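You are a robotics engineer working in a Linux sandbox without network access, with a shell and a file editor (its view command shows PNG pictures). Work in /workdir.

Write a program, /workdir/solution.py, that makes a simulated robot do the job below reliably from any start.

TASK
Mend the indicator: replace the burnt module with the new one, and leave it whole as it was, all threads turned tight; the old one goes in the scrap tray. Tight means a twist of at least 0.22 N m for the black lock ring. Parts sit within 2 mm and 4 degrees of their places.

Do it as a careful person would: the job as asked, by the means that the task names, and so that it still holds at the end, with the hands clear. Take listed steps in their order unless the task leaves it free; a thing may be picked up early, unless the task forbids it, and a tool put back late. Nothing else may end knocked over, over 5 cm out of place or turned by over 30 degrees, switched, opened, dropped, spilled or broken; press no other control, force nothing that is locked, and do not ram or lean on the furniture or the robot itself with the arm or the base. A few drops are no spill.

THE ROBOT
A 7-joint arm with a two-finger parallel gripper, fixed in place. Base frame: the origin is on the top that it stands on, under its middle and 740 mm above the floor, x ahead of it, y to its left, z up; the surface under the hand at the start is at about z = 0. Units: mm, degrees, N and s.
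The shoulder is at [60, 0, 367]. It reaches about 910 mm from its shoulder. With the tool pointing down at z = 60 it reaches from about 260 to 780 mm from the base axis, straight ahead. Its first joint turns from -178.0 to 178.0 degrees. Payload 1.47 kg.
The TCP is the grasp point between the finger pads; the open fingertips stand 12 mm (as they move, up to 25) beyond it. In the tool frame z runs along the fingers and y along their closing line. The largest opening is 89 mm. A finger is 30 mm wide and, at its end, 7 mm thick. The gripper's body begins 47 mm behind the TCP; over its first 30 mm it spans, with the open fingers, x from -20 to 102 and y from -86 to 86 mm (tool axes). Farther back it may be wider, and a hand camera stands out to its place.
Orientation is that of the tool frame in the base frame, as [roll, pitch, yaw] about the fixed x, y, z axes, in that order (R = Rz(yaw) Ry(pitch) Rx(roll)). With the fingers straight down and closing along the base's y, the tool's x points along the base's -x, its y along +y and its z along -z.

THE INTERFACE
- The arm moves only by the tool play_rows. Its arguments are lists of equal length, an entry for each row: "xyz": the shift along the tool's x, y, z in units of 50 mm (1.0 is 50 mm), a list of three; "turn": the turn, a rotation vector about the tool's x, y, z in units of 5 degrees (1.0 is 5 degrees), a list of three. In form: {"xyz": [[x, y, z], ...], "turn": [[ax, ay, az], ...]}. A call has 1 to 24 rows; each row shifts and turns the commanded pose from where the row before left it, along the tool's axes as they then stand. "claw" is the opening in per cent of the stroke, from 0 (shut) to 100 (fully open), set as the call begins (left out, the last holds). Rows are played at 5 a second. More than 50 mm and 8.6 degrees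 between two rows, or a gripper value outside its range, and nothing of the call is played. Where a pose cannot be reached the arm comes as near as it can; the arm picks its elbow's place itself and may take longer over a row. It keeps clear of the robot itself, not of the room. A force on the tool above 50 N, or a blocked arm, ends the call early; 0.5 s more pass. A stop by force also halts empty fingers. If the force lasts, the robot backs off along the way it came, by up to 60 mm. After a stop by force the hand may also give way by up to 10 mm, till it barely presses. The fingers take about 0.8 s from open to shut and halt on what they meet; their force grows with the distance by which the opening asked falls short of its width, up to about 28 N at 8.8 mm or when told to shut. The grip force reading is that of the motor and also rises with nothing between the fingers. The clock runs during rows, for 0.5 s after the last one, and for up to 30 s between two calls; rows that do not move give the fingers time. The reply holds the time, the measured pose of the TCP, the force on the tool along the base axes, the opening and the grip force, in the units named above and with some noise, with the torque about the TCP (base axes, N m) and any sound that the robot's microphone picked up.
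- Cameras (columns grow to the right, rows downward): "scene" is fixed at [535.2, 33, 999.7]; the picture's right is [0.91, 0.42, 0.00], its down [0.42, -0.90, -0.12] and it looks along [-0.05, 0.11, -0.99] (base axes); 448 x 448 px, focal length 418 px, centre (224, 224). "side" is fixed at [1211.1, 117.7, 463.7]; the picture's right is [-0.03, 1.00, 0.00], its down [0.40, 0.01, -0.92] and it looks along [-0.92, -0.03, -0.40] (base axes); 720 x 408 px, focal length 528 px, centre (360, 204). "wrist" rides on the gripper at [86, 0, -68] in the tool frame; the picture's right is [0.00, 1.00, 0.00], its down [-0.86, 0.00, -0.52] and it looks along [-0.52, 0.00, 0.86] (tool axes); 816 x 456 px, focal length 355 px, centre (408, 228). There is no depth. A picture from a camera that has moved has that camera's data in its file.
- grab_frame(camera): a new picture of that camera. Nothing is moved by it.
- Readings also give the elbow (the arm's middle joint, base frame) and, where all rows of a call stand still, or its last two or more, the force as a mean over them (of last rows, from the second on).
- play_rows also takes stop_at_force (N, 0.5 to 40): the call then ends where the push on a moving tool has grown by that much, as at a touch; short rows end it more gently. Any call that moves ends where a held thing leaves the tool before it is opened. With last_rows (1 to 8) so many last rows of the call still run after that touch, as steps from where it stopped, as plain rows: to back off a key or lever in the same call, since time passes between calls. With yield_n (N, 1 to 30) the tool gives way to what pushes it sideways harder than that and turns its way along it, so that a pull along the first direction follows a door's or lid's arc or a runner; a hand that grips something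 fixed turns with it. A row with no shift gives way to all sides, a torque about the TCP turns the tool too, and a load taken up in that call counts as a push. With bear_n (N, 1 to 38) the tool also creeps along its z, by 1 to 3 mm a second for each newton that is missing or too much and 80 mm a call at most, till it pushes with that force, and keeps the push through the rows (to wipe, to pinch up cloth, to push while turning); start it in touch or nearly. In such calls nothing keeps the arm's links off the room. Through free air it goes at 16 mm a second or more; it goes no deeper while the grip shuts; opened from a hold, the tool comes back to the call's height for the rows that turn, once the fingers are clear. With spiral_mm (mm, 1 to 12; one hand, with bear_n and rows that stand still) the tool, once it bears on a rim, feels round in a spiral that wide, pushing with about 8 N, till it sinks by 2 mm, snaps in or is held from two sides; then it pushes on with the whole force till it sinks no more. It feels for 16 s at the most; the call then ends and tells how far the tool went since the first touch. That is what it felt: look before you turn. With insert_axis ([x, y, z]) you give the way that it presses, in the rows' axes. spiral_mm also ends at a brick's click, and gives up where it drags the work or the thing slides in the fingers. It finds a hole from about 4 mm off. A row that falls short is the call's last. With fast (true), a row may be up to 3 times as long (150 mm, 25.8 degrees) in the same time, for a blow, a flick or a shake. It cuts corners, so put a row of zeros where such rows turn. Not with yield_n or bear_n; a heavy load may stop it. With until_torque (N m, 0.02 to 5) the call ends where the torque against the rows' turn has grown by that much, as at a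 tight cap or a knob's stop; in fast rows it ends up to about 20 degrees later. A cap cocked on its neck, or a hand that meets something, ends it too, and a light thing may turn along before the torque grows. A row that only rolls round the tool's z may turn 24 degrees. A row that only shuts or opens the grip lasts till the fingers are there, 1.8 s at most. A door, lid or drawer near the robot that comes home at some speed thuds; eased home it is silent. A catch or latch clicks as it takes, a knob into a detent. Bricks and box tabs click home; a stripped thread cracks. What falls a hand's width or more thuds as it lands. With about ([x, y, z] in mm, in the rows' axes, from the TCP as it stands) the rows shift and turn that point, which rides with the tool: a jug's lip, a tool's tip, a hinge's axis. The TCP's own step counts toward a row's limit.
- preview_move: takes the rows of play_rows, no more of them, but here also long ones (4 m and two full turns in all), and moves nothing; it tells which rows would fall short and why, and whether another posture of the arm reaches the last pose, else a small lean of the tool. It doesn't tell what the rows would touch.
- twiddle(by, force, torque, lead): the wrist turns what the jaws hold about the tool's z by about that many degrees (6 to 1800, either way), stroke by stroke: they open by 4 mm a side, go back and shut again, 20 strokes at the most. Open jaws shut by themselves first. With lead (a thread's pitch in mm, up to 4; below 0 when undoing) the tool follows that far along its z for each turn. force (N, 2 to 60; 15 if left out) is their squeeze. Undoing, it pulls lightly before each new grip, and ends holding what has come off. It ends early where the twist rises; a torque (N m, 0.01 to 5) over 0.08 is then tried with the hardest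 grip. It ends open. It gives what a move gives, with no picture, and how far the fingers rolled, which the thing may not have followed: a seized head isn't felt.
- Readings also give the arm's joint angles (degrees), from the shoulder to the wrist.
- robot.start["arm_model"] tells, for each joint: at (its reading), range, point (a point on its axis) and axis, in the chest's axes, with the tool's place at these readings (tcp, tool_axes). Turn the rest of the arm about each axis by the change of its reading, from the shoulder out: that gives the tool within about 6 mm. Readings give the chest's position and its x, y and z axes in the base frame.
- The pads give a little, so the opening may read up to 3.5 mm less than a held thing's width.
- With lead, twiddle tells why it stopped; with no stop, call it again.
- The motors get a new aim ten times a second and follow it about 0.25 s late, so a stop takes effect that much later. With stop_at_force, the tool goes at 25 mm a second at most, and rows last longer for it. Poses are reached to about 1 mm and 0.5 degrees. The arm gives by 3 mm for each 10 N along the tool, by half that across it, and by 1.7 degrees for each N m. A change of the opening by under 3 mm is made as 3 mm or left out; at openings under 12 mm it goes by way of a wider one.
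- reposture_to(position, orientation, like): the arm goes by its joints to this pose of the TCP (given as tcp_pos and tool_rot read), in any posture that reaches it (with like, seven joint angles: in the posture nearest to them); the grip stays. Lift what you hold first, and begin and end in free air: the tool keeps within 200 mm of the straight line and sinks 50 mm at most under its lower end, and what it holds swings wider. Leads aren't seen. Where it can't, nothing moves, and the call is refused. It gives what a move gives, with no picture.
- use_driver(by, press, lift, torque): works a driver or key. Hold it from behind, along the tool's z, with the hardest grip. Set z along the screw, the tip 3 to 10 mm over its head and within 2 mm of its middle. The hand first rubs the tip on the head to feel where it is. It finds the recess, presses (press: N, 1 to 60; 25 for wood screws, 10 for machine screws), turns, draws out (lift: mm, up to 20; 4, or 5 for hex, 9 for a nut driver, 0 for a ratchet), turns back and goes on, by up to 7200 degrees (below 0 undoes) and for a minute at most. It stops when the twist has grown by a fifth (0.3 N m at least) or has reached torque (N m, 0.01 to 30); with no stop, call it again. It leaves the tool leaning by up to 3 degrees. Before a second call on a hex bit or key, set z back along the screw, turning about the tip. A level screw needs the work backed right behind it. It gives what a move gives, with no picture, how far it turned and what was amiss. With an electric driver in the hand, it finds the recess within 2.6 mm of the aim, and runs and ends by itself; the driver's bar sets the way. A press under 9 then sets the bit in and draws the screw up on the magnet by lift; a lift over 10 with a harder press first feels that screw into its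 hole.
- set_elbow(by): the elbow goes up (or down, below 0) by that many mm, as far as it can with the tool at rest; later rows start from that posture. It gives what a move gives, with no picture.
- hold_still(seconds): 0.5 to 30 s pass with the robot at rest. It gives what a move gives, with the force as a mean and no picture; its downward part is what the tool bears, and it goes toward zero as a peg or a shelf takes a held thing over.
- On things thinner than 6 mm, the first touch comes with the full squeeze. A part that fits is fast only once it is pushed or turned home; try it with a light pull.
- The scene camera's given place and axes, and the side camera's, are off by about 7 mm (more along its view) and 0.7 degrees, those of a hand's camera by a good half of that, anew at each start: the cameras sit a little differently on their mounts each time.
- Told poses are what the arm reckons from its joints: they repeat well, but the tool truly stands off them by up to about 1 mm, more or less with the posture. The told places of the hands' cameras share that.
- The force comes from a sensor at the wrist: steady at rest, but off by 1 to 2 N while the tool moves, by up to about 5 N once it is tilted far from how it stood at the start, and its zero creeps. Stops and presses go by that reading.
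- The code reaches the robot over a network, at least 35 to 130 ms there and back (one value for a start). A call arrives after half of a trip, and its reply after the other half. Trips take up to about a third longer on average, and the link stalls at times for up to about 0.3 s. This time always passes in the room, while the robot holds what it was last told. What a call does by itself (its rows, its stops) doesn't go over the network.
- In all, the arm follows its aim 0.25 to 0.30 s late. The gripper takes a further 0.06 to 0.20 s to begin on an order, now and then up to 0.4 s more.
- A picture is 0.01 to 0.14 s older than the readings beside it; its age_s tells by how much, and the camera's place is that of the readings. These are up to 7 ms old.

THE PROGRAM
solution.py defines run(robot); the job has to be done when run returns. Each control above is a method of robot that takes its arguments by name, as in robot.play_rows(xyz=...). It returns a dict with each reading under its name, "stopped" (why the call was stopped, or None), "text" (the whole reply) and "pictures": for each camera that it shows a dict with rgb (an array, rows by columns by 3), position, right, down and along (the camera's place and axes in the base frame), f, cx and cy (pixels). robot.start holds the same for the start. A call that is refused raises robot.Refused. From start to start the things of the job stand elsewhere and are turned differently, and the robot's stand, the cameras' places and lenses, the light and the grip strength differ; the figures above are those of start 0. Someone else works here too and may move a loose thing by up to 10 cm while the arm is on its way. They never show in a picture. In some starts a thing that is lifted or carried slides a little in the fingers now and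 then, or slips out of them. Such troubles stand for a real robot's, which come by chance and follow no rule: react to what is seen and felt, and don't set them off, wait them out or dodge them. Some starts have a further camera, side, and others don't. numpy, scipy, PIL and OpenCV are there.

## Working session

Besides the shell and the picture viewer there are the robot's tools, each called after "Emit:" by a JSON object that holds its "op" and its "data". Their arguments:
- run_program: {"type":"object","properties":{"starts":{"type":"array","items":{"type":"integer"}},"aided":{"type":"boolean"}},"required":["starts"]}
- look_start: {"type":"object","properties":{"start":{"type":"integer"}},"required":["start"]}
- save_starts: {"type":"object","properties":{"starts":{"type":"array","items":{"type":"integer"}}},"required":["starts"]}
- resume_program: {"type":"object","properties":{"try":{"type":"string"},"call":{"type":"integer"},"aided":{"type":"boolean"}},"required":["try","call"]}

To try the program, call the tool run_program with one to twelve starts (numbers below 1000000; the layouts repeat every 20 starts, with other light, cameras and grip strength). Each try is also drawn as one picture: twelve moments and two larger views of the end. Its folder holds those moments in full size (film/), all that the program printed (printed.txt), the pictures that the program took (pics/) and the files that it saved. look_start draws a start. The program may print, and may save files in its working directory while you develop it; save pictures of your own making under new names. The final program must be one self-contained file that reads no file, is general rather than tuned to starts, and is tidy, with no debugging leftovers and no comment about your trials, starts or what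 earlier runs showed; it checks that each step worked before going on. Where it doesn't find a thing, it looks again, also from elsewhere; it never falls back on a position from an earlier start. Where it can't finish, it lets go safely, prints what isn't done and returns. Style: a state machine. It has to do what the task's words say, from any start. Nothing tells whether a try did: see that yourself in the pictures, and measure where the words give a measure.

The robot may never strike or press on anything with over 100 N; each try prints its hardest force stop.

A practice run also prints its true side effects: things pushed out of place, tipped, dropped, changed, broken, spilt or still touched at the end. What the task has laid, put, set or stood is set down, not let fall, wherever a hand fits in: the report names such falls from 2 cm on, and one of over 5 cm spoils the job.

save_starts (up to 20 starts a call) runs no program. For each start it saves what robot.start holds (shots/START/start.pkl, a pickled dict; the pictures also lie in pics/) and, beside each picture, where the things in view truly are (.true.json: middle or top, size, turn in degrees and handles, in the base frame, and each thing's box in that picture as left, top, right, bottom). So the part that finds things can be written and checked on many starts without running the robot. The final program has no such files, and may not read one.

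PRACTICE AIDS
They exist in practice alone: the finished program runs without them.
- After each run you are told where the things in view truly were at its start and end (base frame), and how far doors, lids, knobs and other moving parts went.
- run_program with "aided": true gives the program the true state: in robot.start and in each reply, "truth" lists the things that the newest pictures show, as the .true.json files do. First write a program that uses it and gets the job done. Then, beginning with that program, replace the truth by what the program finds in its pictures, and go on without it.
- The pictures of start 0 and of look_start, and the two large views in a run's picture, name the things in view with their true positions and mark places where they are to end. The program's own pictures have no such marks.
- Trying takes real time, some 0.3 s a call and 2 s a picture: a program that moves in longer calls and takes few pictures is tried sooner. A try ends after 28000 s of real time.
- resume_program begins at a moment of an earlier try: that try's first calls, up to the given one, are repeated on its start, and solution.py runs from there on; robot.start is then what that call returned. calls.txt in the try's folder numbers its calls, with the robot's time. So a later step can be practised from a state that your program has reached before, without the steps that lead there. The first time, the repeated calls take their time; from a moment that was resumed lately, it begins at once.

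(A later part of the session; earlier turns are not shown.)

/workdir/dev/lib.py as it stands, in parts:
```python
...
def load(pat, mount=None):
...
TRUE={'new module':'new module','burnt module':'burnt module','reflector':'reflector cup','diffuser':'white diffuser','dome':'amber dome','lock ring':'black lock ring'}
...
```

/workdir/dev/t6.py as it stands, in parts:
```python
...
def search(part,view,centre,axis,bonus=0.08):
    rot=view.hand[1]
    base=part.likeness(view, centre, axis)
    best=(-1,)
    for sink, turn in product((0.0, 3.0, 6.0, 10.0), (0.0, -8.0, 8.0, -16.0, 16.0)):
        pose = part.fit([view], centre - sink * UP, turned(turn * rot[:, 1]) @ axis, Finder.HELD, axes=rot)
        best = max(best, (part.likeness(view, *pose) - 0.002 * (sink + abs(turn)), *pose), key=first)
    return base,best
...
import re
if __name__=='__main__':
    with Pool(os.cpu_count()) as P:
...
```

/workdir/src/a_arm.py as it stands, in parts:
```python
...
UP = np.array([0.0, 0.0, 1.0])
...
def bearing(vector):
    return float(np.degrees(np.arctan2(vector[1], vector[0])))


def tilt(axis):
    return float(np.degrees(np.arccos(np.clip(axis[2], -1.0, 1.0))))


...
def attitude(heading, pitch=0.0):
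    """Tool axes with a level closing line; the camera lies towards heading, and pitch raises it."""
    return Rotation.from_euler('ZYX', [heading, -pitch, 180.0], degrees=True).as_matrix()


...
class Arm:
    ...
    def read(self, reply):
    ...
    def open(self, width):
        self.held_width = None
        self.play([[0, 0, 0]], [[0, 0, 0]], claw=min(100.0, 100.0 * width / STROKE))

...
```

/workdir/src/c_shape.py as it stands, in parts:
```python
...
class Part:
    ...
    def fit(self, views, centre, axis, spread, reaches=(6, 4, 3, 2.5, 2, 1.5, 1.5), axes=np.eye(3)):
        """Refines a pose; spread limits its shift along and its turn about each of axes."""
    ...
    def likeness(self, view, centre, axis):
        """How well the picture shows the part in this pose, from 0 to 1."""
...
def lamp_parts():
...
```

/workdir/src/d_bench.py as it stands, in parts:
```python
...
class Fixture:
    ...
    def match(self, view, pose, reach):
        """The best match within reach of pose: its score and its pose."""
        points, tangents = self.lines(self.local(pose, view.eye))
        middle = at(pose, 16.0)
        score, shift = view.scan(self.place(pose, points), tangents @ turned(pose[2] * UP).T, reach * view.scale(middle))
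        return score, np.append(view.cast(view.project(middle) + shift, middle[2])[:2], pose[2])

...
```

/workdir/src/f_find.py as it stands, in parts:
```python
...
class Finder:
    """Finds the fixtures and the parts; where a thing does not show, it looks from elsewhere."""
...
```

```bash
cd /workdir/runs; python3 - <<'EOF'
import re,glob,collections
import numpy as np
for pat in ('02[01]*','024*'):
    res=collections.defaultdict(list)
    for d in sorted(glob.glob(pat)):
        cur=None
        for line in open(d+'/printed.txt'):
            m=re.match(r'\s*[\d.]+ ([A-Z]+) (\w*)',line)
            if m: cur=m.group(2) if m.group(1)=='SEAT' else None
            m=re.search(r'feel (-[\d.]+) (\w+).*foot ([\d.]+) off \[\s*(\S+)\s+(\S+?)\s*\]',line)
            if cur and m: res[cur].append((d[-2:],float(m.group(3)),float(m.group(4)),float(m.group(5))))
    print(pat)
    for k,v in res.items():
        print(' ',k, 'rms off %.2f'%np.sqrt(np.mean([x[2]**2+x[3]**2 for x in v])), ' '.join('%s:%.1f(%.1f,%.1f)'%x for x in v))
EOF
```

```text
02[01]*
  newmodule rms off 0.73 21:46.2(-0.1,0.3) 21:43.9(-0.3,0.4) 25:46.8(0.4,-0.5) 25:43.9(-0.1,-0.1) 37:46.3(-0.3,0.6) 37:45.9(-0.1,0.1) 37:46.7(0.1,-0.1) 37:43.8(-0.5,0.1) 39:47.1(0.9,-0.7) 39:50.1(0.3,0.3) 39:46.2(1.2,-0.3) 39:50.1(-1.3,0.1) 39:46.3(1.3,-0.5) 39:50.1(-1.6,0.1) 39:46.0(0.8,0.1) 39:49.2(0.3,-0.5) 39:47.7(1.0,0.2) 39:49.5(-0.3,0.0) 39:46.6(1.2,0.4) 39:47.9(-0.2,0.5) 39:46.1(-0.2,0.8) 39:46.8(0.1,0.5) 39:47.3(0.4,0.2) 39:44.2(-0.6,0.2) 20:47.2(0.3,-0.0) 20:46.9(0.1,0.1) 20:47.3(0.5,0.3) 20:43.9(-0.7,-0.3) 22:43.8(-0.1,-0.3) 26:44.2(0.2,-0.2) 27:43.8(-0.1,0.2) 28:44.0(0.2,-0.0) 29:46.2(0.2,-0.3) 29:46.1(-0.0,-0.1) 29:47.4(0.9,-0.1) 29:44.1(-0.2,0.1) 31:44.0(-0.7,-0.1) 32:46.3(0.2,-0.0) 32:45.5(-0.1,-0.3) 32:47.6(0.9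,0.6) 32:45.6(-0.1,-0.2) 32:45.9(-0.3,0.2) 32:45.5(-0.3,-0.1) 32:47.7(1.6,0.7) 32:45.4(-0.9,-0.5) 33:44.0(-0.3,0.1) 36:45.9(-0.2,0.2) 36:45.5(-0.4,0.3) 36:47.5(1.1,0.1) 36:43.7(-0.5,0.0) 43:44.2(0.2,-0.6)
  reflector rms off 0.57 21:43.8(0.3,0.1) 25:44.2(0.3,0.2) 37:43.7(0.6,-0.6) 20:44.0(0.0,-0.0) 22:43.8(-0.1,-0.6) 26:44.0(0.2,-0.1) 27:43.9(0.5,-0.2) 28:43.9(0.5,0.0) 29:44.1(0.0,-0.4) 31:44.0(0.4,-0.2) 32:43.7(0.7,0.4) 33:44.0(-0.1,0.8) 36:43.7(0.7,0.5) 43:43.7(0.1,0.6)
  diffuser rms off 0.52 21:62.0(0.4,-0.4) 25:61.9(0.2,0.1) 37:61.9(0.1,-0.2) 20:61.7(0.0,-0.2) 22:61.7(0.2,0.0) 26:61.8(0.6,0.1) 27:61.8(-0.4,-0.8) 28:61.9(0.6,-0.3) 29:61.9(0.6,-0.3) 31:61.6(0.4,-0.1) 32:61.9(0.5,-0.6) 33:61.6(0.2,-0.2) 36:61.8(0.5,-0.2) 43:61.9(0.4,0.2)
  dome rms off 0.81 21:44.1(-0.2,-0.1) 25:44.5(0.5,0.2) 37:43.8(0.5,-0.3) 20:72.9(0.5,-0.2) 20:69.2(0.4,-0.1) 20:69.3(0.9,0.2) 20:54.2(0.6,-0.0) 20:72.4(0.1,0.4) 20:72.5(0.6,-0.9) 20:72.1(1.1,0.4) 20:42.4(-0.1,0.2) 22:43.9(0.2,-0.3) 26:44.0(0.4,0.4) 27:43.8(-0.2,0.1) 28:44.4(0.6,0.3) 29:44.0(0.6,-0.4) 31:69.4(-0.3,0.7) 31:69.6(-0.3,0.3) 31:69.2(0.1,0.7) 31:69.3(-0.7,0.4) 31:69.2(-0.2,0.5) 31:69.0(-0.7,-0.9) 31:69.0(0.9,0.2) 31:68.7(-1.1,0.0) 31:44.1(0.0,-0.2) 32:67.3(0.7,0.7) 32:67.1(0.1,0.1) 32:67.6(1.5,-0.1) 32:67.5(0.1,-0.5) 32:67.0(0.3,1.1) 32:67.3(0.4,-0.6) 32:64.3(1.1,0.0) 32:64.4(-1.1,-0.3) 32:44.4(-1.2,0.2) 33:43.8(1.2,0.2) 36:44.1(0.6,-0.1) 43:44.4(0.9,-0.2)
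  lockring rms off 0.52 21:40.3(-0.1,-0.1) 25:40.0(-0.6,-0.2) 37:41.4(0.2,-0.1) 20:40.1(-0.5,0.1) 22:40.1(-0.7,-0.4) 26:40.2(-0.4,-0.0) 27:40.2(-0.9,0.0) 28:40.2(-0.2,-0.0) 29:40.2(-0.3,-0.1) 31:40.3(-0.1,0.1) 32:40.2(0.3,-0.1) 33:40.0(-0.5,0.1) 36:39.9(-0.7,0.4) 43:40.5(0.3,-0.1)
024*
  newmodule rms off 0.77 24:44.0(-0.3,-0.7) 31:46.1(1.4,-0.1) 31:46.1(1.5,0.3) 31:46.0(0.1,0.3) 31:46.0(0.1,-0.1) 31:45.9(1.2,-0.5) 31:45.9(1.2,-0.4) 31:45.0(0.1,-0.1) 32:45.0(0.1,0.1) 34:44.2(0.1,-0.1) 35:44.5(0.5,0.1) 37:44.0(-0.0,-0.1) 38:43.8(0.5,0.4) 41:44.9(0.7,-0.3) 45:43.8(0.1,-0.1) 53:44.1(0.6,-0.1) 56:44.0(0.4,0.6) 59:45.9(0.6,0.4) 59:45.9(0.8,0.4) 59:45.9(0.4,0.5) 59:45.9(0.4,0.5) 59:45.9(0.8,0.6) 59:45.8(1.0,0.4) 59:45.9(-0.4,-0.3) 59:45.9(-0.1,0.1) 59:45.9(0.7,0.3) 59:45.9(1.0,0.5) 59:45.9(0.5,-0.7) 59:45.9(0.3,-0.6) 59:45.7(0.9,0.1) 59:45.7(0.9,0.0) 59:47.8(-0.5,-0.1) 59:45.7(-0.4,0.0) 59:45.5(0.5,-0.1)
  reflector rms off 0.66 24:43.0(0.5,-0.0) 31:44.0(1.0,0.2) 32:43.0(0.7,0.1) 34:43.8(0.3,0.4) 35:44.0(0.1,-0.1) 37:43.7(0.3,-0.1) 38:43.7(0.5,0.1) 41:45.2(0.8,0.4) 45:44.0(0.7,0.5) 53:44.0(0.4,0.1) 56:44.0(0.8,0.4) 59:43.9(-0.3,-0.1)
  diffuser rms off 0.74 24:62.0(1.0,-0.0) 31:62.2(0.9,0.1) 32:62.1(0.6,-0.1) 34:62.1(0.3,0.1) 35:61.7(0.7,-0.5) 37:62.2(-0.0,-0.2) 38:61.7(0.7,0.5) 41:61.8(0.6,-0.2) 45:61.7(1.1,0.1) 53:61.5(0.8,-0.3) 56:61.8(0.6,-0.1) 59:61.5(0.3,-0.4)
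  dome rms off 0.95 24:43.9(1.5,0.1) 31:44.4(0.4,0.3) 32:43.7(0.4,-0.5) 34:43.8(0.7,-0.3) 35:43.9(-0.5,0.5) 37:44.0(1.3,-0.3) 38:44.0(0.9,-0.4) 41:44.2(0.2,0.4) 45:44.0(1.2,0.1) 53:44.0(0.2,-0.5) 56:44.1(0.7,0.9) 59:43.8(0.9,-0.1)
  lockring rms off 0.77 24:40.0(0.0,-0.1) 31:40.3(-0.2,0.3) 32:58.2(0.7,0.5) 32:57.3(1.4,-0.7) 32:37.6(0.2,-0.2) 34:40.5(1.1,0.4) 35:41.8(-0.3,0.1) 35:40.2(-0.6,0.0) 37:67.9(0.2,-0.4) 37:40.4(-0.4,-0.1) 38:40.1(-0.6,0.3) 41:65.1(0.8,0.0) 41:64.9(1.6,-0.6) 45:40.2(0.4,0.1) 53:40.6(0.3,0.2) 56:40.0(-0.1,0.0) 59:62.5(-0.8,-0.3) 59:62.0(0.1,-0.4)
```

```bash
cd /workdir/runs; grep -H " load " 02[0-4]*/printed.txt | python3 -c "
import sys,re
n=0
for l in sys.stdin:
    m=re.search(r'load \[\s*(\S+)\s+(\S+)\s+(\S+?)\s*\] moved \[\s*(\S+)\s+(\S+)\s+(\S+?)\s*\] lean (\S+)>(\S+) w (\S+) #(\d+) T \(\[(.*?)\], .tilt., (\d+)',l)
    if not m: continue
    n+=1
    e=[float(x) for x in m.groups()[:3]]; mv=[float(x) for x in m.groups()[3:6]]; t=[float(x) for x in m.group(11).split(',')]
    tl=int(m.group(12)); l0,l1=float(m.group(7)),float(m.group(8))
    if tl>1 or abs(l1-l0)>1 or abs(e[2]-t[2])>1.2 or max(map(abs,mv))>0.8:
        print(l[:11], 'w',m.group(9),'#',m.group(10),'err',[round(a-b,1) for a,b in zip(e,t)],'moved',mv,'lean',l0,l1,'Ttilt',tl)
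print(n)
"
```

```text
020_start21 w 57.5 # 10 err [-1.0, 1.0, 0.6] moved [-0.16, 0.25, -1.26] lean -0.2 0.3 Ttilt 0
020_start37 w 22.1 # 27 err [-0.3, 0.1, 0.1] moved [0.0, -0.0, -0.0] lean 0.0 0.0 Ttilt 10
020_start39 w 21.6 # 34 err [1.2, -2.4, 1.5] moved [-0.0, 0.0, 0.0] lean 1.5 1.5 Ttilt 1
020_start39 w 21.6 # 35 err [1.6, -1.7, 1.9] moved [-0.0, 0.0, -0.0] lean 1.5 1.5 Ttilt 1
020_start39 w 21.6 # 36 err [1.8, -1.7, 1.5] moved [-0.0, 0.0, -0.0] lean 1.5 1.5 Ttilt 1
020_start39 w 21.6 # 37 err [1.1, -1.3, 2.0] moved [-0.0, 0.0, 0.0] lean 1.5 1.5 Ttilt 1
020_start39 w 21.6 # 38 err [2.0, -1.4, 1.4] moved [-0.0, 0.0, -0.0] lean 1.5 1.5 Ttilt 0
020_start39 w 21.6 # 39 err [1.3, -1.5, 2.0] moved [-0.0, 0.0, 0.0] lean 1.5 1.5 Ttilt 0
020_start39 w 21.6 # 40 err [2.2, -0.8, 1.9] moved [-0.0, -0.0, -0.0] lean 1.5 1.5 Ttilt 0
020_start39 w 21.6 # 44 err [1.6, 0.3, 1.1] moved [-0.0, 0.0, 0.0] lean 2.3 2.3 Ttilt 2
020_start39 w 21.6 # 45 err [1.3, 0.3, 1.6] moved [-0.0, 0.0, -0.0] lean 2.3 2.3 Ttilt 2
020_start39 w 21.6 # 46 err [1.5, -0.0, 2.1] moved [-0.41, -0.05, -0.33] lean 2.3 5.5 Ttilt 2
020_start39 w 21.6 # 47 err [1.0, 0.1, 2.0] moved [0.0, -0.0, 0.0] lean 5.5 5.5 Ttilt 4
020_start39 w 21.6 # 48 err [1.4, 0.2, 2.0] moved [0.0, 0.0, -0.0] lean 5.5 5.5 Ttilt 4
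020_start39 w 21.6 # 49 err [0.9, 0.1, 1.8] moved [0.0, -0.0, 0.0] lean 5.5 5.5 Ttilt 3
020_start39 w 21.6 # 50 err [1.5, 1.2, 2.1] moved [-0.0, -0.0, -0.0] lean 5.5 5.5 Ttilt 4
021_start20 w 21.6 # 30 err [-0.4, -0.0, 0.0] moved [-0.15, 0.06, -0.21] lean -0.2 -3.5 Ttilt 10
021_start20 w 41.7 # 58 err [-1.0, 0.1, -1.6] moved [-1.26, -0.01, 1.55] lean -9.9 -11.1 Ttilt 1
021_start20 w 41.7 # 62 err [-1.1, -0.6, -1.0] moved [-1.12, -0.08, 1.44] lean 0.1 1.8 Ttilt 0
021_start20 w 41.7 # 63 err [-0.8, -0.2, -1.2] moved [0.0, -0.0, 0.0] lean 1.8 1.8 Ttilt 2
021_start20 w 41.7 # 64 err [-1.1, -0.1, -1.8] moved [-0.0, -0.0, 0.0] lean 1.8 1.8 Ttilt 1
021_start20 w 41.7 # 65 err [-1.3, -0.0, -1.4] moved [-0.0, 0.0, -0.0] lean 1.8 1.8 Ttilt 1
021_start20 w 41.7 # 66 err [-1.3, -0.2, -1.8] moved [-0.0, -0.0, -0.0] lean 1.8 1.8 Ttilt 1
021_start20 w 41.7 # 67 err [-0.6, -0.7, -1.7] moved [0.0, 0.0, 0.0] lean 1.8 1.8 Ttilt 0
021_start20 w 41.7 # 68 err [-0.9, -0.8, -2.0] moved [0.0, 0.0, 0.0] lean 1.8 1.8 Ttilt 0
021_start22 w 56.7 # 10 err [-1.6, 0.0, -7.0] moved [-3.01, -0.27, 2.1] lean -0.3 -10.3 Ttilt 0
021_start26 w 56.8 # 10 err [-0.6, 1.3, 1.3] moved [0.25, 0.1, -1.26] lean -0.0 0.3 Ttilt 0
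021_start26 w 21.6 # 28 err [-2.2, -0.4, -0.8] moved [-0.05, -0.15, 2.64] lean 0.1 2.1 Ttilt 0
021_start28 w 21.7 # 28 err [-0.9, 0.9, -0.1] moved [-0.0, -0.0, 0.0] lean -0.1 -0.1 Ttilt 10
021_start29 w 57.7 # 10 err [-0.2, -0.5, -0.9] moved [-1.26, 0.28, 0.45] lean 0.1 0.3 Ttilt 0
021_start31 w 57.1 # 10 err [-1.3, 0.6, -1.5] moved [-1.75, 0.64, 0.62] lean 0.0 0.0 Ttilt 0
021_start31 w 41.5 # 53 err [-1.2, -0.1, -1.5] moved [-0.6, 0.23, 1.43] lean 0.1 3.5 Ttilt 0
021_start31 w 41.5 # 54 err [-1.0, -0.0, -1.6] moved [-0.0, -0.0, -0.0] lean 3.5 3.5 Ttilt 2
021_start31 w 41.5 # 55 err [-0.6, 0.3, -1.4] moved [0.0, -0.0, -0.0] lean 3.5 3.5 Ttilt 2
021_start31 w 41.5 # 56 err [-0.8, -0.3, -1.3] moved [0.0, -0.0, -0.0] lean 3.5 3.5 Ttilt 2
021_start31 w 41.5 # 57 err [-1.3, 0.1, -1.0] moved [-0.0, 0.0, 0.0] lean 3.5 3.5 Ttilt 2
021_start31 w 41.5 # 60 err [-1.3, -0.0, -1.5] moved [0.0, 0.0, -0.0] lean 3.5 3.5 Ttilt 0
021_start31 w 41.5 # 61 err [-1.6, 1.3, -1.7] moved [0.0, -0.0, 0.0] lean 3.5 3.5 Ttilt 0
021_start32 w 57.6 # 10 err [-1.6, 0.8, -1.3] moved [-1.74, 0.05, 0.75] lean 0.2 0.6 Ttilt 0
021_start32 w 21.6 # 28 err [-0.5, -0.2, 0.0] moved [-0.56, 0.07, 3.67] lean 0.3 -1.3 Ttilt 1
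021_start32 w 21.6 # 35 err [-0.2, -0.6, 0.7] moved [-0.21, 0.07, -0.74] lean 0.1 5.9 Ttilt 0
021_start32 w 21.6 # 36 err [-0.6, -0.2, -0.3] moved [0.0, -0.0, 0.0] lean 5.9 5.9 Ttilt 6
021_start32 w 21.6 # 37 err [-0.1, -0.5, 0.1] moved [-0.0, 0.0, -0.0] lean 5.9 5.9 Ttilt 6
021_start32 w 21.6 # 38 err [-0.7, -0.1, 0.9] moved [0.0, 0.0, 0.0] lean 5.9 5.9 Ttilt 6
021_start32 w 21.6 # 39 err [-0.6, -0.4, 0.6] moved [-0.0, 0.0, -0.0] lean 5.9 5.9 Ttilt 6
021_start32 w 21.6 # 40 err [-0.0, 0.1, 0.3] moved [0.0, -0.0, -0.0] lean 5.9 5.9 Ttilt 6
021_start32 w 21.6 # 41 err [-0.5, -0.2, -0.2] moved [0.0, -0.0, 0.0] lean 5.9 5.9 Ttilt 5
021_start32 w 21.6 # 42 err [-0.7, -0.5, 0.9] moved [0.0, 0.0, 0.0] lean 5.9 5.9 Ttilt 5
021_start32 w 41.2 # 72 err [-0.1, -0.7, -0.3] moved [-0.09, 0.29, 1.13] lean 0.1 3.6 Ttilt 0
021_start33 w 56.7 # 10 err [-0.9, 0.4, -3.0] moved [-0.69, -0.13, -0.46] lean -0.2 -4.3 Ttilt 0
022_start22 w 41.6 # 17 err [0.5, -0.1, -0.6] moved [-0.0, 0.0, -0.0] lean 0.2 0.2 Ttilt 2
022_start22 w 41.6 # 18 err [0.9, -0.5, -0.1] moved [0.0, -0.0, 0.0] lean 0.2 0.2 Ttilt 2
022_start22 w 41.6 # 20 err [1.1, -0.5, -0.2] moved [-0.0, 0.0, -0.0] lean 0.2 0.2 Ttilt 3
022_start22 w 41.6 # 21 err [0.6, -0.0, -0.3] moved [-0.04, -0.06, -0.68] lean 0.2 7.0 Ttilt 3
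022_start22 w 41.6 # 23 err [0.7, -0.6, 0.4] moved [-0.0, -0.0, -0.0] lean 7.0 7.0 Ttilt 2
022_start22 w 41.6 # 24 err [0.2, -0.3, 0.3] moved [-0.0, 0.0, -0.0] lean 7.0 7.0 Ttilt 2
022_start22 w 41.6 # 28 err [0.8, 0.3, 0.2] moved [0.0, -0.0, 0.0] lean 7.0 7.0 Ttilt 2
022_start22 w 41.6 # 29 err [0.2, -0.3, -0.2] moved [-0.37, 0.0, -0.69] lean 7.0 18.0 Ttilt 5
022_start28 w 57.7 # 11 err [-1.2, 0.0, 0.5] moved [0.0, 0.37, -0.85] lean -0.3 -0.3 Ttilt 0
022_start28 w 41.6 # 17 err [-0.2, 0.4, 0.9] moved [0.04, -0.21, -3.12] lean 0.4 0.4 Ttilt 4
022_start28 w 41.3 # 20 err [0.2, 0.9, 1.2] moved [-0.0, -0.0, -0.0] lean 0.4 0.4 Ttilt 2
022_start28 w 41.3 # 22 err [0.6, 0.8, 0.8] moved [0.0, 0.0, -0.0] lean 0.4 0.4 Ttilt 2
022_start28 w 41.3 # 26 err [-0.2, 0.6, 1.3] moved [0.0, 0.0, 0.0] lean 0.4 0.4 Ttilt 0
022_start28 w 41.3 # 30 err [0.6, 1.2, 1.5] moved [-0.0, -0.0, 0.0] lean 0.4 0.4 Ttilt 3
022_start28 w 41.3 # 32 err [0.2, 1.0, 1.3] moved [-0.0, -0.0, 0.0] lean 0.4 0.4 Ttilt 0
022_start28 w 41.3 # 34 err [0.6, 1.2, 1.1] moved [0.0, 0.0, -0.0] lean 0.4 0.4 Ttilt 3
022_start31 w 41.5 # 15 err [0.2, 0.3, 0.1] moved [-0.01, 0.43, -0.69] lean -0.3 -0.3 Ttilt 5
022_start31 w 41.5 # 16 err [2.2, 0.0, 0.6] moved [0.1, 0.11, -5.0] lean -0.3 11.9 Ttilt 8
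022_start31 w 41.2 # 18 err [-0.4, 0.6, -0.6] moved [0.52, -0.18, -2.45] lean 11.9 11.9 Ttilt 0
022_start31 w 41.2 # 19 err [-0.2, 1.1, -0.3] moved [0.0, 0.0, 0.0] lean 11.9 11.9 Ttilt 2
022_start31 w 41.2 # 21 err [-0.2, 0.3, 0.1] moved [0.0, -0.0, 0.0] lean 11.9 11.9 Ttilt 3
022_start31 w 41.2 # 29 err [-0.9, 0.3, -0.4] moved [0.0, -0.0, 0.0] lean 11.9 11.9 Ttilt 2
022_start31 w 41.2 # 30 err [2.3, 0.3, 2.5] moved [0.85, -0.05, -4.0] lean 11.9 11.9 Ttilt 10
022_start31 w 41.2 # 31 err [3.5, 1.0, 2.6] moved [0.27, -0.32, -1.29] lean 11.9 11.9 Ttilt 11
022_start31 w 41.2 # 32 err [3.8, 0.5, 2.3] moved [-0.0, -0.0, -0.0] lean 11.9 11.9 Ttilt 13
022_start32 w 41.6 # 19 err [-0.5, -0.0, 0.1] moved [0.0, -0.0, -0.0] lean -0.2 -0.2 Ttilt 2
022_start32 w 41.2 # 20 err [-0.7, -0.4, -0.1] moved [-0.14, 0.17, -0.92] lean -0.2 12.8 Ttilt 8
023_start31 w 57.1 # 11 err [-0.6, 0.5, -0.6] moved [-0.0, 0.83, 0.34] lean 0.0 -0.0 Ttilt 0
023_start31 w 41.2 # 23 err [-0.8, 1.4, -0.1] moved [0.0, 0.0, 0.0] lean 0.1 0.1 Ttilt 2
023_start31 w 41.2 # 26 err [-0.1, 0.3, 0.0] moved [0.0, 0.0, 0.0] lean 0.1 0.1 Ttilt 2
023_start32 w 41.6 # 18 err [-1.3, -0.2, -1.0] moved [-1.1, 0.12, 0.54] lean 0.1 2.9 Ttilt 0
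023_start32 w 41.6 # 19 err [-0.0, -1.0, -1.0] moved [0.0, 0.0, 0.0] lean 2.9 2.9 Ttilt 2
023_start32 w 41.6 # 20 err [-0.8, 0.1, -0.4] moved [-0.0, 0.0, -0.0] lean 2.9 2.9 Ttilt 2
023_start32 w 41.2 # 25 err [-1.3, 0.5, -0.8] moved [-0.14, -0.16, -0.4] lean 2.9 13.2 Ttilt 2
023_start32 w 41.2 # 26 err [-0.5, -0.7, -0.9] moved [-0.0, -0.0, -0.0] lean 13.2 13.2 Ttilt 7
023_start32 w 41.2 # 27 err [-0.7, 0.1, -1.0] moved [-0.0, 0.0, 0.0] lean 13.2 13.2 Ttilt 7
023_start32 w 41.2 # 28 err [0.1, -1.2, -1.2] moved [0.0, 0.0, 0.0] lean 13.2 13.2 Ttilt 7
023_start32 w 41.2 # 29 err [2.7, -0.8, 1.9] moved [0.9, 0.02, -3.56] lean 13.2 13.2 Ttilt 9
023_start32 w 41.2 # 30 err [2.5, -1.1, 2.1] moved [0.0, -0.0, -0.0] lean 13.2 13.2 Ttilt 9
023_start32 w 41.2 # 31 err [2.3, -0.4, 2.0] moved [-0.0, 0.0, -0.0] lean 13.2 13.2 Ttilt 9
023_start32 w 41.2 # 32 err [1.6, 2.6, 2.6] moved [0.0, 0.0, -0.0] lean 13.2 13.2 Ttilt 9
023_start32 w 41.2 # 33 err [5.6, -3.0, 5.3] moved [0.46, -0.08, -3.26] lean 13.2 23.8 Ttilt 11
023_start32 w 41.2 # 34 err [5.0, 0.3, 6.4] moved [-0.0, 0.0, 0.0] lean 23.8 23.8 Ttilt 22
023_start32 w 41.2 # 35 err [4.5, 2.1, 6.1] moved [0.0, 0.0, 0.0] lean 23.8 23.8 Ttilt 23
023_start32 w 41.6 # 36 err [1.8, 4.2, 6.0] moved [-0.0, -0.0, 0.0] lean 23.8 23.8 Ttilt 20
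023_start32 w 41.2 # 37 err [4.4, -1.8, 6.3] moved [-0.0, 0.0, -0.0] lean 23.8 23.8 Ttilt 19
023_start32 w 41.2 # 38 err [5.1, -1.3, 5.9] moved [-0.0, 0.0, -0.0] lean 23.8 23.8 Ttilt 20
023_start32 w 41.2 # 39 err [4.7, -0.6, 6.4] moved [-0.0, 0.0, -0.0] lean 23.8 23.8 Ttilt 21
023_start32 w 41.2 # 40 err [1.7, 5.0, 6.2] moved [0.0, 0.0, 0.0] lean 23.8 23.8 Ttilt 21
023_start32 w 41.2 # 41 err [4.6, -2.6, 5.6] moved [0.0, -0.0, -0.0] lean 23.8 23.8 Ttilt 20
023_start32 w 41.2 # 42 err [5.0, 0.0, 5.9] moved [0.0, -0.0, 0.0] lean 23.8 23.8 Ttilt 20
024_start31 w 22.0 # 24 err [0.6, 0.3, 0.4] moved [0.0, 0.0, -0.0] lean -0.2 -0.2 Ttilt 10
024_start31 w 21.5 # 31 err [0.2, 0.7, 2.1] moved [-0.0, 0.0, -0.0] lean 0.0 0.0 Ttilt 0
024_start31 w 21.5 # 32 err [0.8, 0.8, 1.5] moved [0.0, 0.0, 0.0] lean 0.0 0.0 Ttilt 0
024_start31 w 21.5 # 33 err [0.9, 0.8, 0.6] moved [-0.01, 0.14, 3.07] lean 0.0 0.0 Ttilt 0
024_start31 w 41.2 # 53 err [0.3, 0.4, 0.8] moved [-0.0, 0.25, 0.14] lean 0.0 13.1 Ttilt 0
024_start31 w 41.2 # 54 err [-0.9, 0.9, -0.1] moved [-0.0, 0.0, -0.0] lean 13.1 13.1 Ttilt 13
024_start31 w 41.2 # 58 err [0.7, 0.4, -0.0] moved [-0.16, 0.08, 0.25] lean 0.2 7.1 Ttilt 0
024_start31 w 41.2 # 59 err [-0.2, 0.8, 0.3] moved [-0.0, 0.0, -0.0] lean 7.1 7.1 Ttilt 7
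024_start32 w 21.6 # 24 err [0.0, 0.1, 1.5] moved [-0.0, 0.05, -1.21] lean -0.2 -0.2 Ttilt 0
024_start32 w 21.6 # 30 err [0.3, -0.7, 0.9] moved [-0.0, 0.17, -0.9] lean 0.1 0.1 Ttilt 0
024_start32 w 57.6 # 55 err [-0.4, 0.5, -0.2] moved [0.0, -0.0, -0.0] lean -0.0 0.0 Ttilt 2
024_start32 w 56.8 # 62 err [-0.1, -0.7, 0.8] moved [-0.01, 0.27, -4.21] lean -0.3 -0.3 Ttilt 0
024_start35 w 41.6 # 14 err [0.7, 0.4, -0.8] moved [-0.21, 0.09, 0.22] lean 0.2 6.9 Ttilt 0
024_start35 w 21.6 # 30 err [-0.4, 0.4, 0.1] moved [-0.0, 0.09, 1.78] lean 0.0 -0.0 Ttilt 0
024_start35 w 34.8 # 36 err [0.1, 0.1, -0.4] moved [-0.03, 0.16, -4.81] lean -0.3 -0.3 Ttilt 1
024_start37 w 22.1 # 24 err [0.3, 0.1, 0.1] moved [-0.0, 0.0, -0.0] lean 0.2 0.2 Ttilt 20
024_start38 w 57.8 # 11 err [-0.1, 0.2, 1.3] moved [-0.01, -0.17, -1.83] lean -0.4 -0.4 Ttilt 1
024_start41 w 21.6 # 30 err [-0.3, 0.7, 0.7] moved [-0.0, -0.02, -0.88] lean -0.1 -0.1 Ttilt 0
024_start41 w 35.2 # 36 err [-0.6, -0.3, 1.5] moved [0.0, 0.06, -1.23] lean -0.2 -0.2 Ttilt 0
024_start45 w 21.6 # 24 err [0.3, 0.1, -0.8] moved [-0.0, -0.14, 1.4] lean 0.1 0.1 Ttilt 0
024_start59 w 21.6 # 24 err [-0.4, 0.5, -0.8] moved [-0.0, 0.0, 0.0] lean 0.3 0.3 Ttilt 20
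024_start59 w 21.6 # 32 err [0.2, 0.4, 1.5] moved [-0.0, -0.01, -2.07] lean -0.2 -0.2 Ttilt 0
024_start59 w 21.6 # 34 err [0.4, 0.0, 1.4] moved [0.0, -0.0, -0.0] lean -0.2 -0.2 Ttilt 0
024_start59 w 21.6 # 35 err [0.3, 0.0, 1.8] moved [0.0, 0.0, 0.0] lean -0.2 -0.2 Ttilt 0
024_start59 w 21.6 # 36 err [0.2, 0.1, 1.6] moved [-0.0, 0.0, -0.0] lean -0.2 -0.2 Ttilt 0
024_start59 w 21.6 # 37 err [0.4, -0.1, 1.4] moved [0.0, 0.0, -0.0] lean -0.2 -0.2 Ttilt 0
024_start59 w 21.6 # 38 err [0.2, 0.2, 1.8] moved [0.0, -0.0, -0.0] lean -0.2 -0.2 Ttilt 1
024_start59 w 21.6 # 39 err [0.4, 0.2, 1.3] moved [-0.0, 0.0, -0.0] lean -0.2 -0.2 Ttilt 0
024_start59 w 21.6 # 40 err [0.0, 0.1, 1.4] moved [-0.0, 0.0, -0.0] lean -0.2 -0.2 Ttilt 0
024_start59 w 57.6 # 65 err [-0.6, 0.0, -1.1] moved [-0.44, 0.04, 0.36] lean 0.1 -3.2 Ttilt 4
519
```

```bash
cd /workdir; cat dev/lib.py; cat > dev/t9.py <<'EOF'
import glob,pickle,sys,re
import numpy as np
np.set_printoptions(precision=1,suppress=True)
T={'new module':'new module','burnt module':'burnt module','reflector':'reflector cup','diffuser':'white diffuser','dome':'amber dome','lock ring':'black lock ring'}
n=0
for d in sorted(glob.glob('runs/02[014]_*')):
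    prev=None
    for f in sorted(glob.glob(d+'/shot_*.pkl')):
        s=pickle.load(open(f,'rb'))
        name=None
        if s['held']: name=s['held'][0]
        elif '_pick_' in f or '_unscrew_' in f:
            tag=f.split('_')[-1][:-4]; name=[k for k in T if k.replace(' ','')==tag][0]
        if name is None or T[name] not in s['truth']: 
            if name is None: prev=None
            continue
        t=s['truth'][T[name]]
        off=(np.array(t['centre'])-s['pos'])@s['rot']
        if s['held'] and prev and prev[0]==name:
            n+=1
            dlt=off-prev[1]
            pitch=np.degrees(np.arccos(min(1,-s['rot'][2,2])))
            if np.abs(dlt).max()>1.5 or abs(t['tilt']-pitch)>2.5 and prev[2]<2: print(f[5:], dlt, 'tilt',t['tilt'],'pitch %.0f'%pitch)
        prev=(name,off,np.degrees(np.arccos(min(1,-s['rot'][2,2]))))
print(n)
EOF
python3 dev/t9.py
```

```text
import glob, json, sys, os, pickle, time
for f in sorted(glob.glob('/workdir/src/*.py')): exec(compile(open(f).read(), f, 'exec'))
np.set_printoptions(precision=2,suppress=True,linewidth=180)
def pic(path):
    c=json.load(open(path.replace('.png','.json')))
    c={k:(np.array(v) if isinstance(v,list) else v) for k,v in c.items()}
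    c['rgb']=cv2.cvtColor(cv2.imread(path),cv2.COLOR_BGR2RGB); return c
def wview(path, width=88.8, mount=None):
    p=pic(path); right,down,along=p['right'],p['down'],p['along']
    rot=np.stack([-0.519*along-0.855*down,right,0.855*along-0.519*down],1)
    v=View(p,None,(p['position']-rot@np.array([86.4,0,-67.7]),rot,width)); v.label=os.path.basename(path)
    if mount is not None: v.remount(mount)
    return v
def load(pat, mount=None):
    out=[]
    for f in sorted(glob.glob(pat)):
        d=pickle.load(open(f,'rb'))
        if 'png' in d: d['pic']['rgb']=cv2.imdecode(d['png'],1)
        v=View(d['pic'],d.get('eye'),(d['pos'],d['rot'],d['width']) if d['pic']['rgb'].shape[1]==816 else None)
        m=d.get('mount') if mount is None else mount
        if m is not None and v.hand is not None: v.remount(m)
        v.truth=d['truth']; v.label=os.path.basename(f)[5:-4]; v.d=d; out.append(v)
    return out
def overlay(v, P, box=None, k=3, col=(255,0,255), im=None, pad=25, gamma=.8):
    uv=v.project(P)
    if box is None: box=(int(max(0,uv[:,0].min()-pad)),int(max(0,uv[:,1].min()-pad)),int(uv[:,0].max()+pad),int(uv[:,1].max()+pad))
    if im is None: im=crop(v,box,k,gamma)
    for u in ((uv-box[:2]+.5)*k-.5): cv2.circle(im,(int(round(u[0])),int(round(u[1]))),0 if k<3 else 1,col,-1)
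    return im
def crop(v,box,k=2,gamma=.8):
    im=cv2.resize((255*(v.rgb[box[1]:box[3],box[0]:box[2]]/255)**gamma).astype(np.uint8),None,fx=k,fy=k,interpolation=cv2.INTER_CUBIC if k>=1 else cv2.INTER_AREA)
    cv2.putText(im,getattr(v,'label',''),(3,12),0,.4,(255,255,0),1); return im
def sheet(ims, cols, path='/tmp/a.png'):
    w=max(i.shape[1] for i in ims); h=max(i.shape[0] for i in ims); M=np.zeros((h*((len(ims)+cols-1)//cols),w*min(cols,len(ims)),3),np.uint8)
    for k,i in enumerate(ims): M[k//cols*h:k//cols*h+i.shape[0],k%cols*w:k%cols*w+i.shape[1]]=i
    cv2.imwrite(path,M[...,::-1])
TRUE={'new module':'new module','burnt module':'burnt module','reflector':'reflector cup','diffuser':'white diffuser','dome':'amber dome','lock ring':'black lock ring'}
PART=dict(zip(('new','burnt','refl','diff','dome','ring'),lamp_parts()))
020_start25/shot_022_park_reflector.pkl [-0.8 -1.6  0.4] tilt 0 pitch 0
021_start20/shot_058_park_dome.pkl [-1.6  0.2 -0.5] tilt 1 pitch 10
021_start26/shot_027_scrap_burntmodule.pkl [ 0.5 -1.2  2.2] tilt 0 pitch 0
021_start32/shot_027_scrap_burntmodule.pkl [-0.2 -0.2  2.7] tilt 9 pitch 10
024_start31/shot_031_seat_newmodule.pkl [-0.2 -0.6  2.7] tilt 0 pitch 0
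024_start31/shot_033_seat_newmodule.pkl [-0.1  0.1  2.2] tilt 0 pitch 0
024_start32/shot_062_seat_lockring.pkl [-0.3 -0.2 -3.4] tilt 0 pitch 0
024_start35/shot_030_seat_newmodule.pkl [-0.   0.1  2.2] tilt 0 pitch 0
024_start35/shot_036_seat_reflector.pkl [ 0.  -0.1 -5.2] tilt 1 pitch 1
024_start45/shot_023_scrap_burntmodule.pkl [ 0.  -0.   1.5] tilt 0 pitch 0
024_start59/shot_065_park_lockring.pkl [ 0.  -0.3 -0.8] tilt 4 pitch 0
377
```

```bash
cd /workdir; cat > dev/t10.py <<'EOF'
exec(open('dev/lib.py').read())
from multiprocessing import Pool
def one(d):
    out=[]; parts={p.name:p for p in lamp_parts()}; base=None
    for f in sorted(glob.glob(d+'/shot_*.pkl')):
        s=pickle.load(open(f,'rb'))
        if not s['held'] and not ('_pick_' in f or '_unscrew_' in f): base=None; continue
        v=load(f)[0]; heading=bearing(s['rot'][:,0]); axes=attitude(heading)
        for k,(c,a) in s['parts'].items(): parts[k].centre,parts[k].axis=c,a
        if not s['held']:
            tag=f.split('_')[-1][:-4]; name=[k for k in TRUE if k.replace(' ','')==tag][0]
            base=dict(name=name,v=v,s=s,first=True); continue
        if base is None or base['name']!=s['held'][0]: continue
        part=parts[base['name']]; part.centre=None
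        if TRUE[part.name] not in s['truth'] or TRUE[part.name] not in base['s']['truth']: continue
        s0,v0=base['s'],base['v']
        if base['first']:
            base['first']=False
            base['off']=(s['held'][1]-s['pos'])@s['rot']; base['lean']=s['held'][2]@s['rot']
            c0=s0['pos']+s0['rot']@base['off']; a0=s0['rot']@base['lean']
            for k,(c,a) in s0['parts'].items(): parts[k].centre,parts[k].axis=c,a
            part.centre=None
            seen,_=part.fit([v0],c0,a0,Finder.SLID,(4,3,2,1.5,1.5),attitude(bearing(s0['rot'][:,0])))
            base['ill']=np.clip(seen[2]-c0[2],-1.2,1.2)
            for k,(c,a) in s['parts'].items(): parts[k].centre,parts[k].axis=c,a
        true=((np.array(s['truth'][TRUE[part.name]]['centre'])-s['pos'])@s['rot']-(np.array(s0['truth'][TRUE[part.name]]['centre'])-s0['pos'])@s0['rot'])[2]
        c=s['pos']+s['rot']@base['off']; a=s['rot']@base['lean']
        l0=part.likeness(v,c+base['ill']*UP,a)
        opts=[]
        for sink in (-6,-3,0,3,6,10):
            p=part.fit([v],c-sink*UP,a,Finder.SLID,axes=axes)
            opts.append((part.likeness(v,*p), c[2]+base['ill']-p[0][2]))
        out.append((f[5:],true,l0,opts))
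    return out
if __name__=='__main__':
    with Pool(8) as p: R=sum(p.map(one,sorted(glob.glob('runs/024_*'))+sorted(glob.glob('runs/021_*'))),[])
    pickle.dump(R,open('/tmp/slide.pkl','wb'))
    for f,true,l0,opts in R:
        b=max(opts)
        if abs(true)>1.4 or (b[0]>l0+0.05 and abs(b[1])>0.8): print(f,'true %.1f'%true,'l0 %.2f'%l0,'best %.2f at %.1f'%b)
    print(len(R))
EOF
nproc; time python3 dev/t10.py
```

```text
2
024_start31/shot_031_seat_newmodule.pkl true 2.4 l0 0.80 best 0.82 at -0.1
024_start31/shot_032_seat_newmodule.pkl true 1.8 l0 0.81 best 0.82 at -0.1
024_start31/shot_033_seat_newmodule.pkl true 4.0 l0 0.16 best 0.81 at 3.1
024_start32/shot_024_scrap_burntmodule.pkl true 0.6 l0 0.61 best 0.71 at -1.2
024_start32/shot_030_seat_newmodule.pkl true 0.3 l0 0.59 best 0.67 at -0.9
024_start32/shot_062_seat_lockring.pkl true -3.4 l0 0.21 best 0.73 at -4.2
024_start35/shot_030_seat_newmodule.pkl true 2.2 l0 0.25 best 0.71 at 1.8
024_start35/shot_036_seat_reflector.pkl true -5.2 l0 0.12 best 0.72 at -4.8
024_start38/shot_011_park_lockring.pkl true 0.6 l0 0.29 best 0.80 at -1.8
024_start41/shot_030_seat_newmodule.pkl true 0.1 l0 0.53 best 0.59 at -0.9
024_start41/shot_036_seat_reflector.pkl true 0.3 l0 0.72 best 0.77 at -1.2
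024_start45/shot_023_scrap_burntmodule.pkl true 1.5 l0 0.50 best 0.66 at 1.5
024_start45/shot_024_scrap_burntmodule.pkl true 0.9 l0 0.57 best 0.83 at 1.4
024_start59/shot_032_seat_newmodule.pkl true -0.3 l0 0.37 best 0.75 at -2.1
024_start59/shot_033_seat_newmodule.pkl true -0.6 l0 0.39 best 0.77 at -2.1
024_start59/shot_034_seat_newmodule.pkl true -0.4 l0 0.39 best 0.73 at -2.1
024_start59/shot_035_seat_newmodule.pkl true 0.0 l0 0.39 best 0.74 at -2.1
024_start59/shot_036_seat_newmodule.pkl true -0.2 l0 0.33 best 0.75 at -2.2
024_start59/shot_037_seat_newmodule.pkl true -0.4 l0 0.33 best 0.74 at -2.2
024_start59/shot_038_seat_newmodule.pkl true 0.0 l0 0.33 best 0.79 at -2.2
024_start59/shot_039_seat_newmodule.pkl true -0.5 l0 0.25 best 0.78 at -2.3
024_start59/shot_040_seat_newmodule.pkl true -0.4 l0 0.23 best 0.75 at -2.4
024_start59/shot_065_park_lockring.pkl true -0.7 l0 0.47 best 0.52 at 1.0
021_start26/shot_027_scrap_burntmodule.pkl true 2.2 l0 0.15 best 0.79 at 2.6
021_start26/shot_028_scrap_burntmodule.pkl true 2.1 l0 0.16 best 0.78 at 2.6
021_start32/shot_027_scrap_burntmodule.pkl true 2.7 l0 0.35 best 0.53 at 2.7
021_start32/shot_028_scrap_burntmodule.pkl true 4.0 l0 0.16 best 0.69 at 2.4
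021_start32/shot_035_seat_newmodule.pkl true 0.3 l0 0.57 best 0.67 at -1.2
021_start32/shot_041_seat_newmodule.pkl true -0.6 l0 0.60 best 0.69 at -1.5
318
real	0m28.001s
user	0m54.104s
sys	0m1.026s
```

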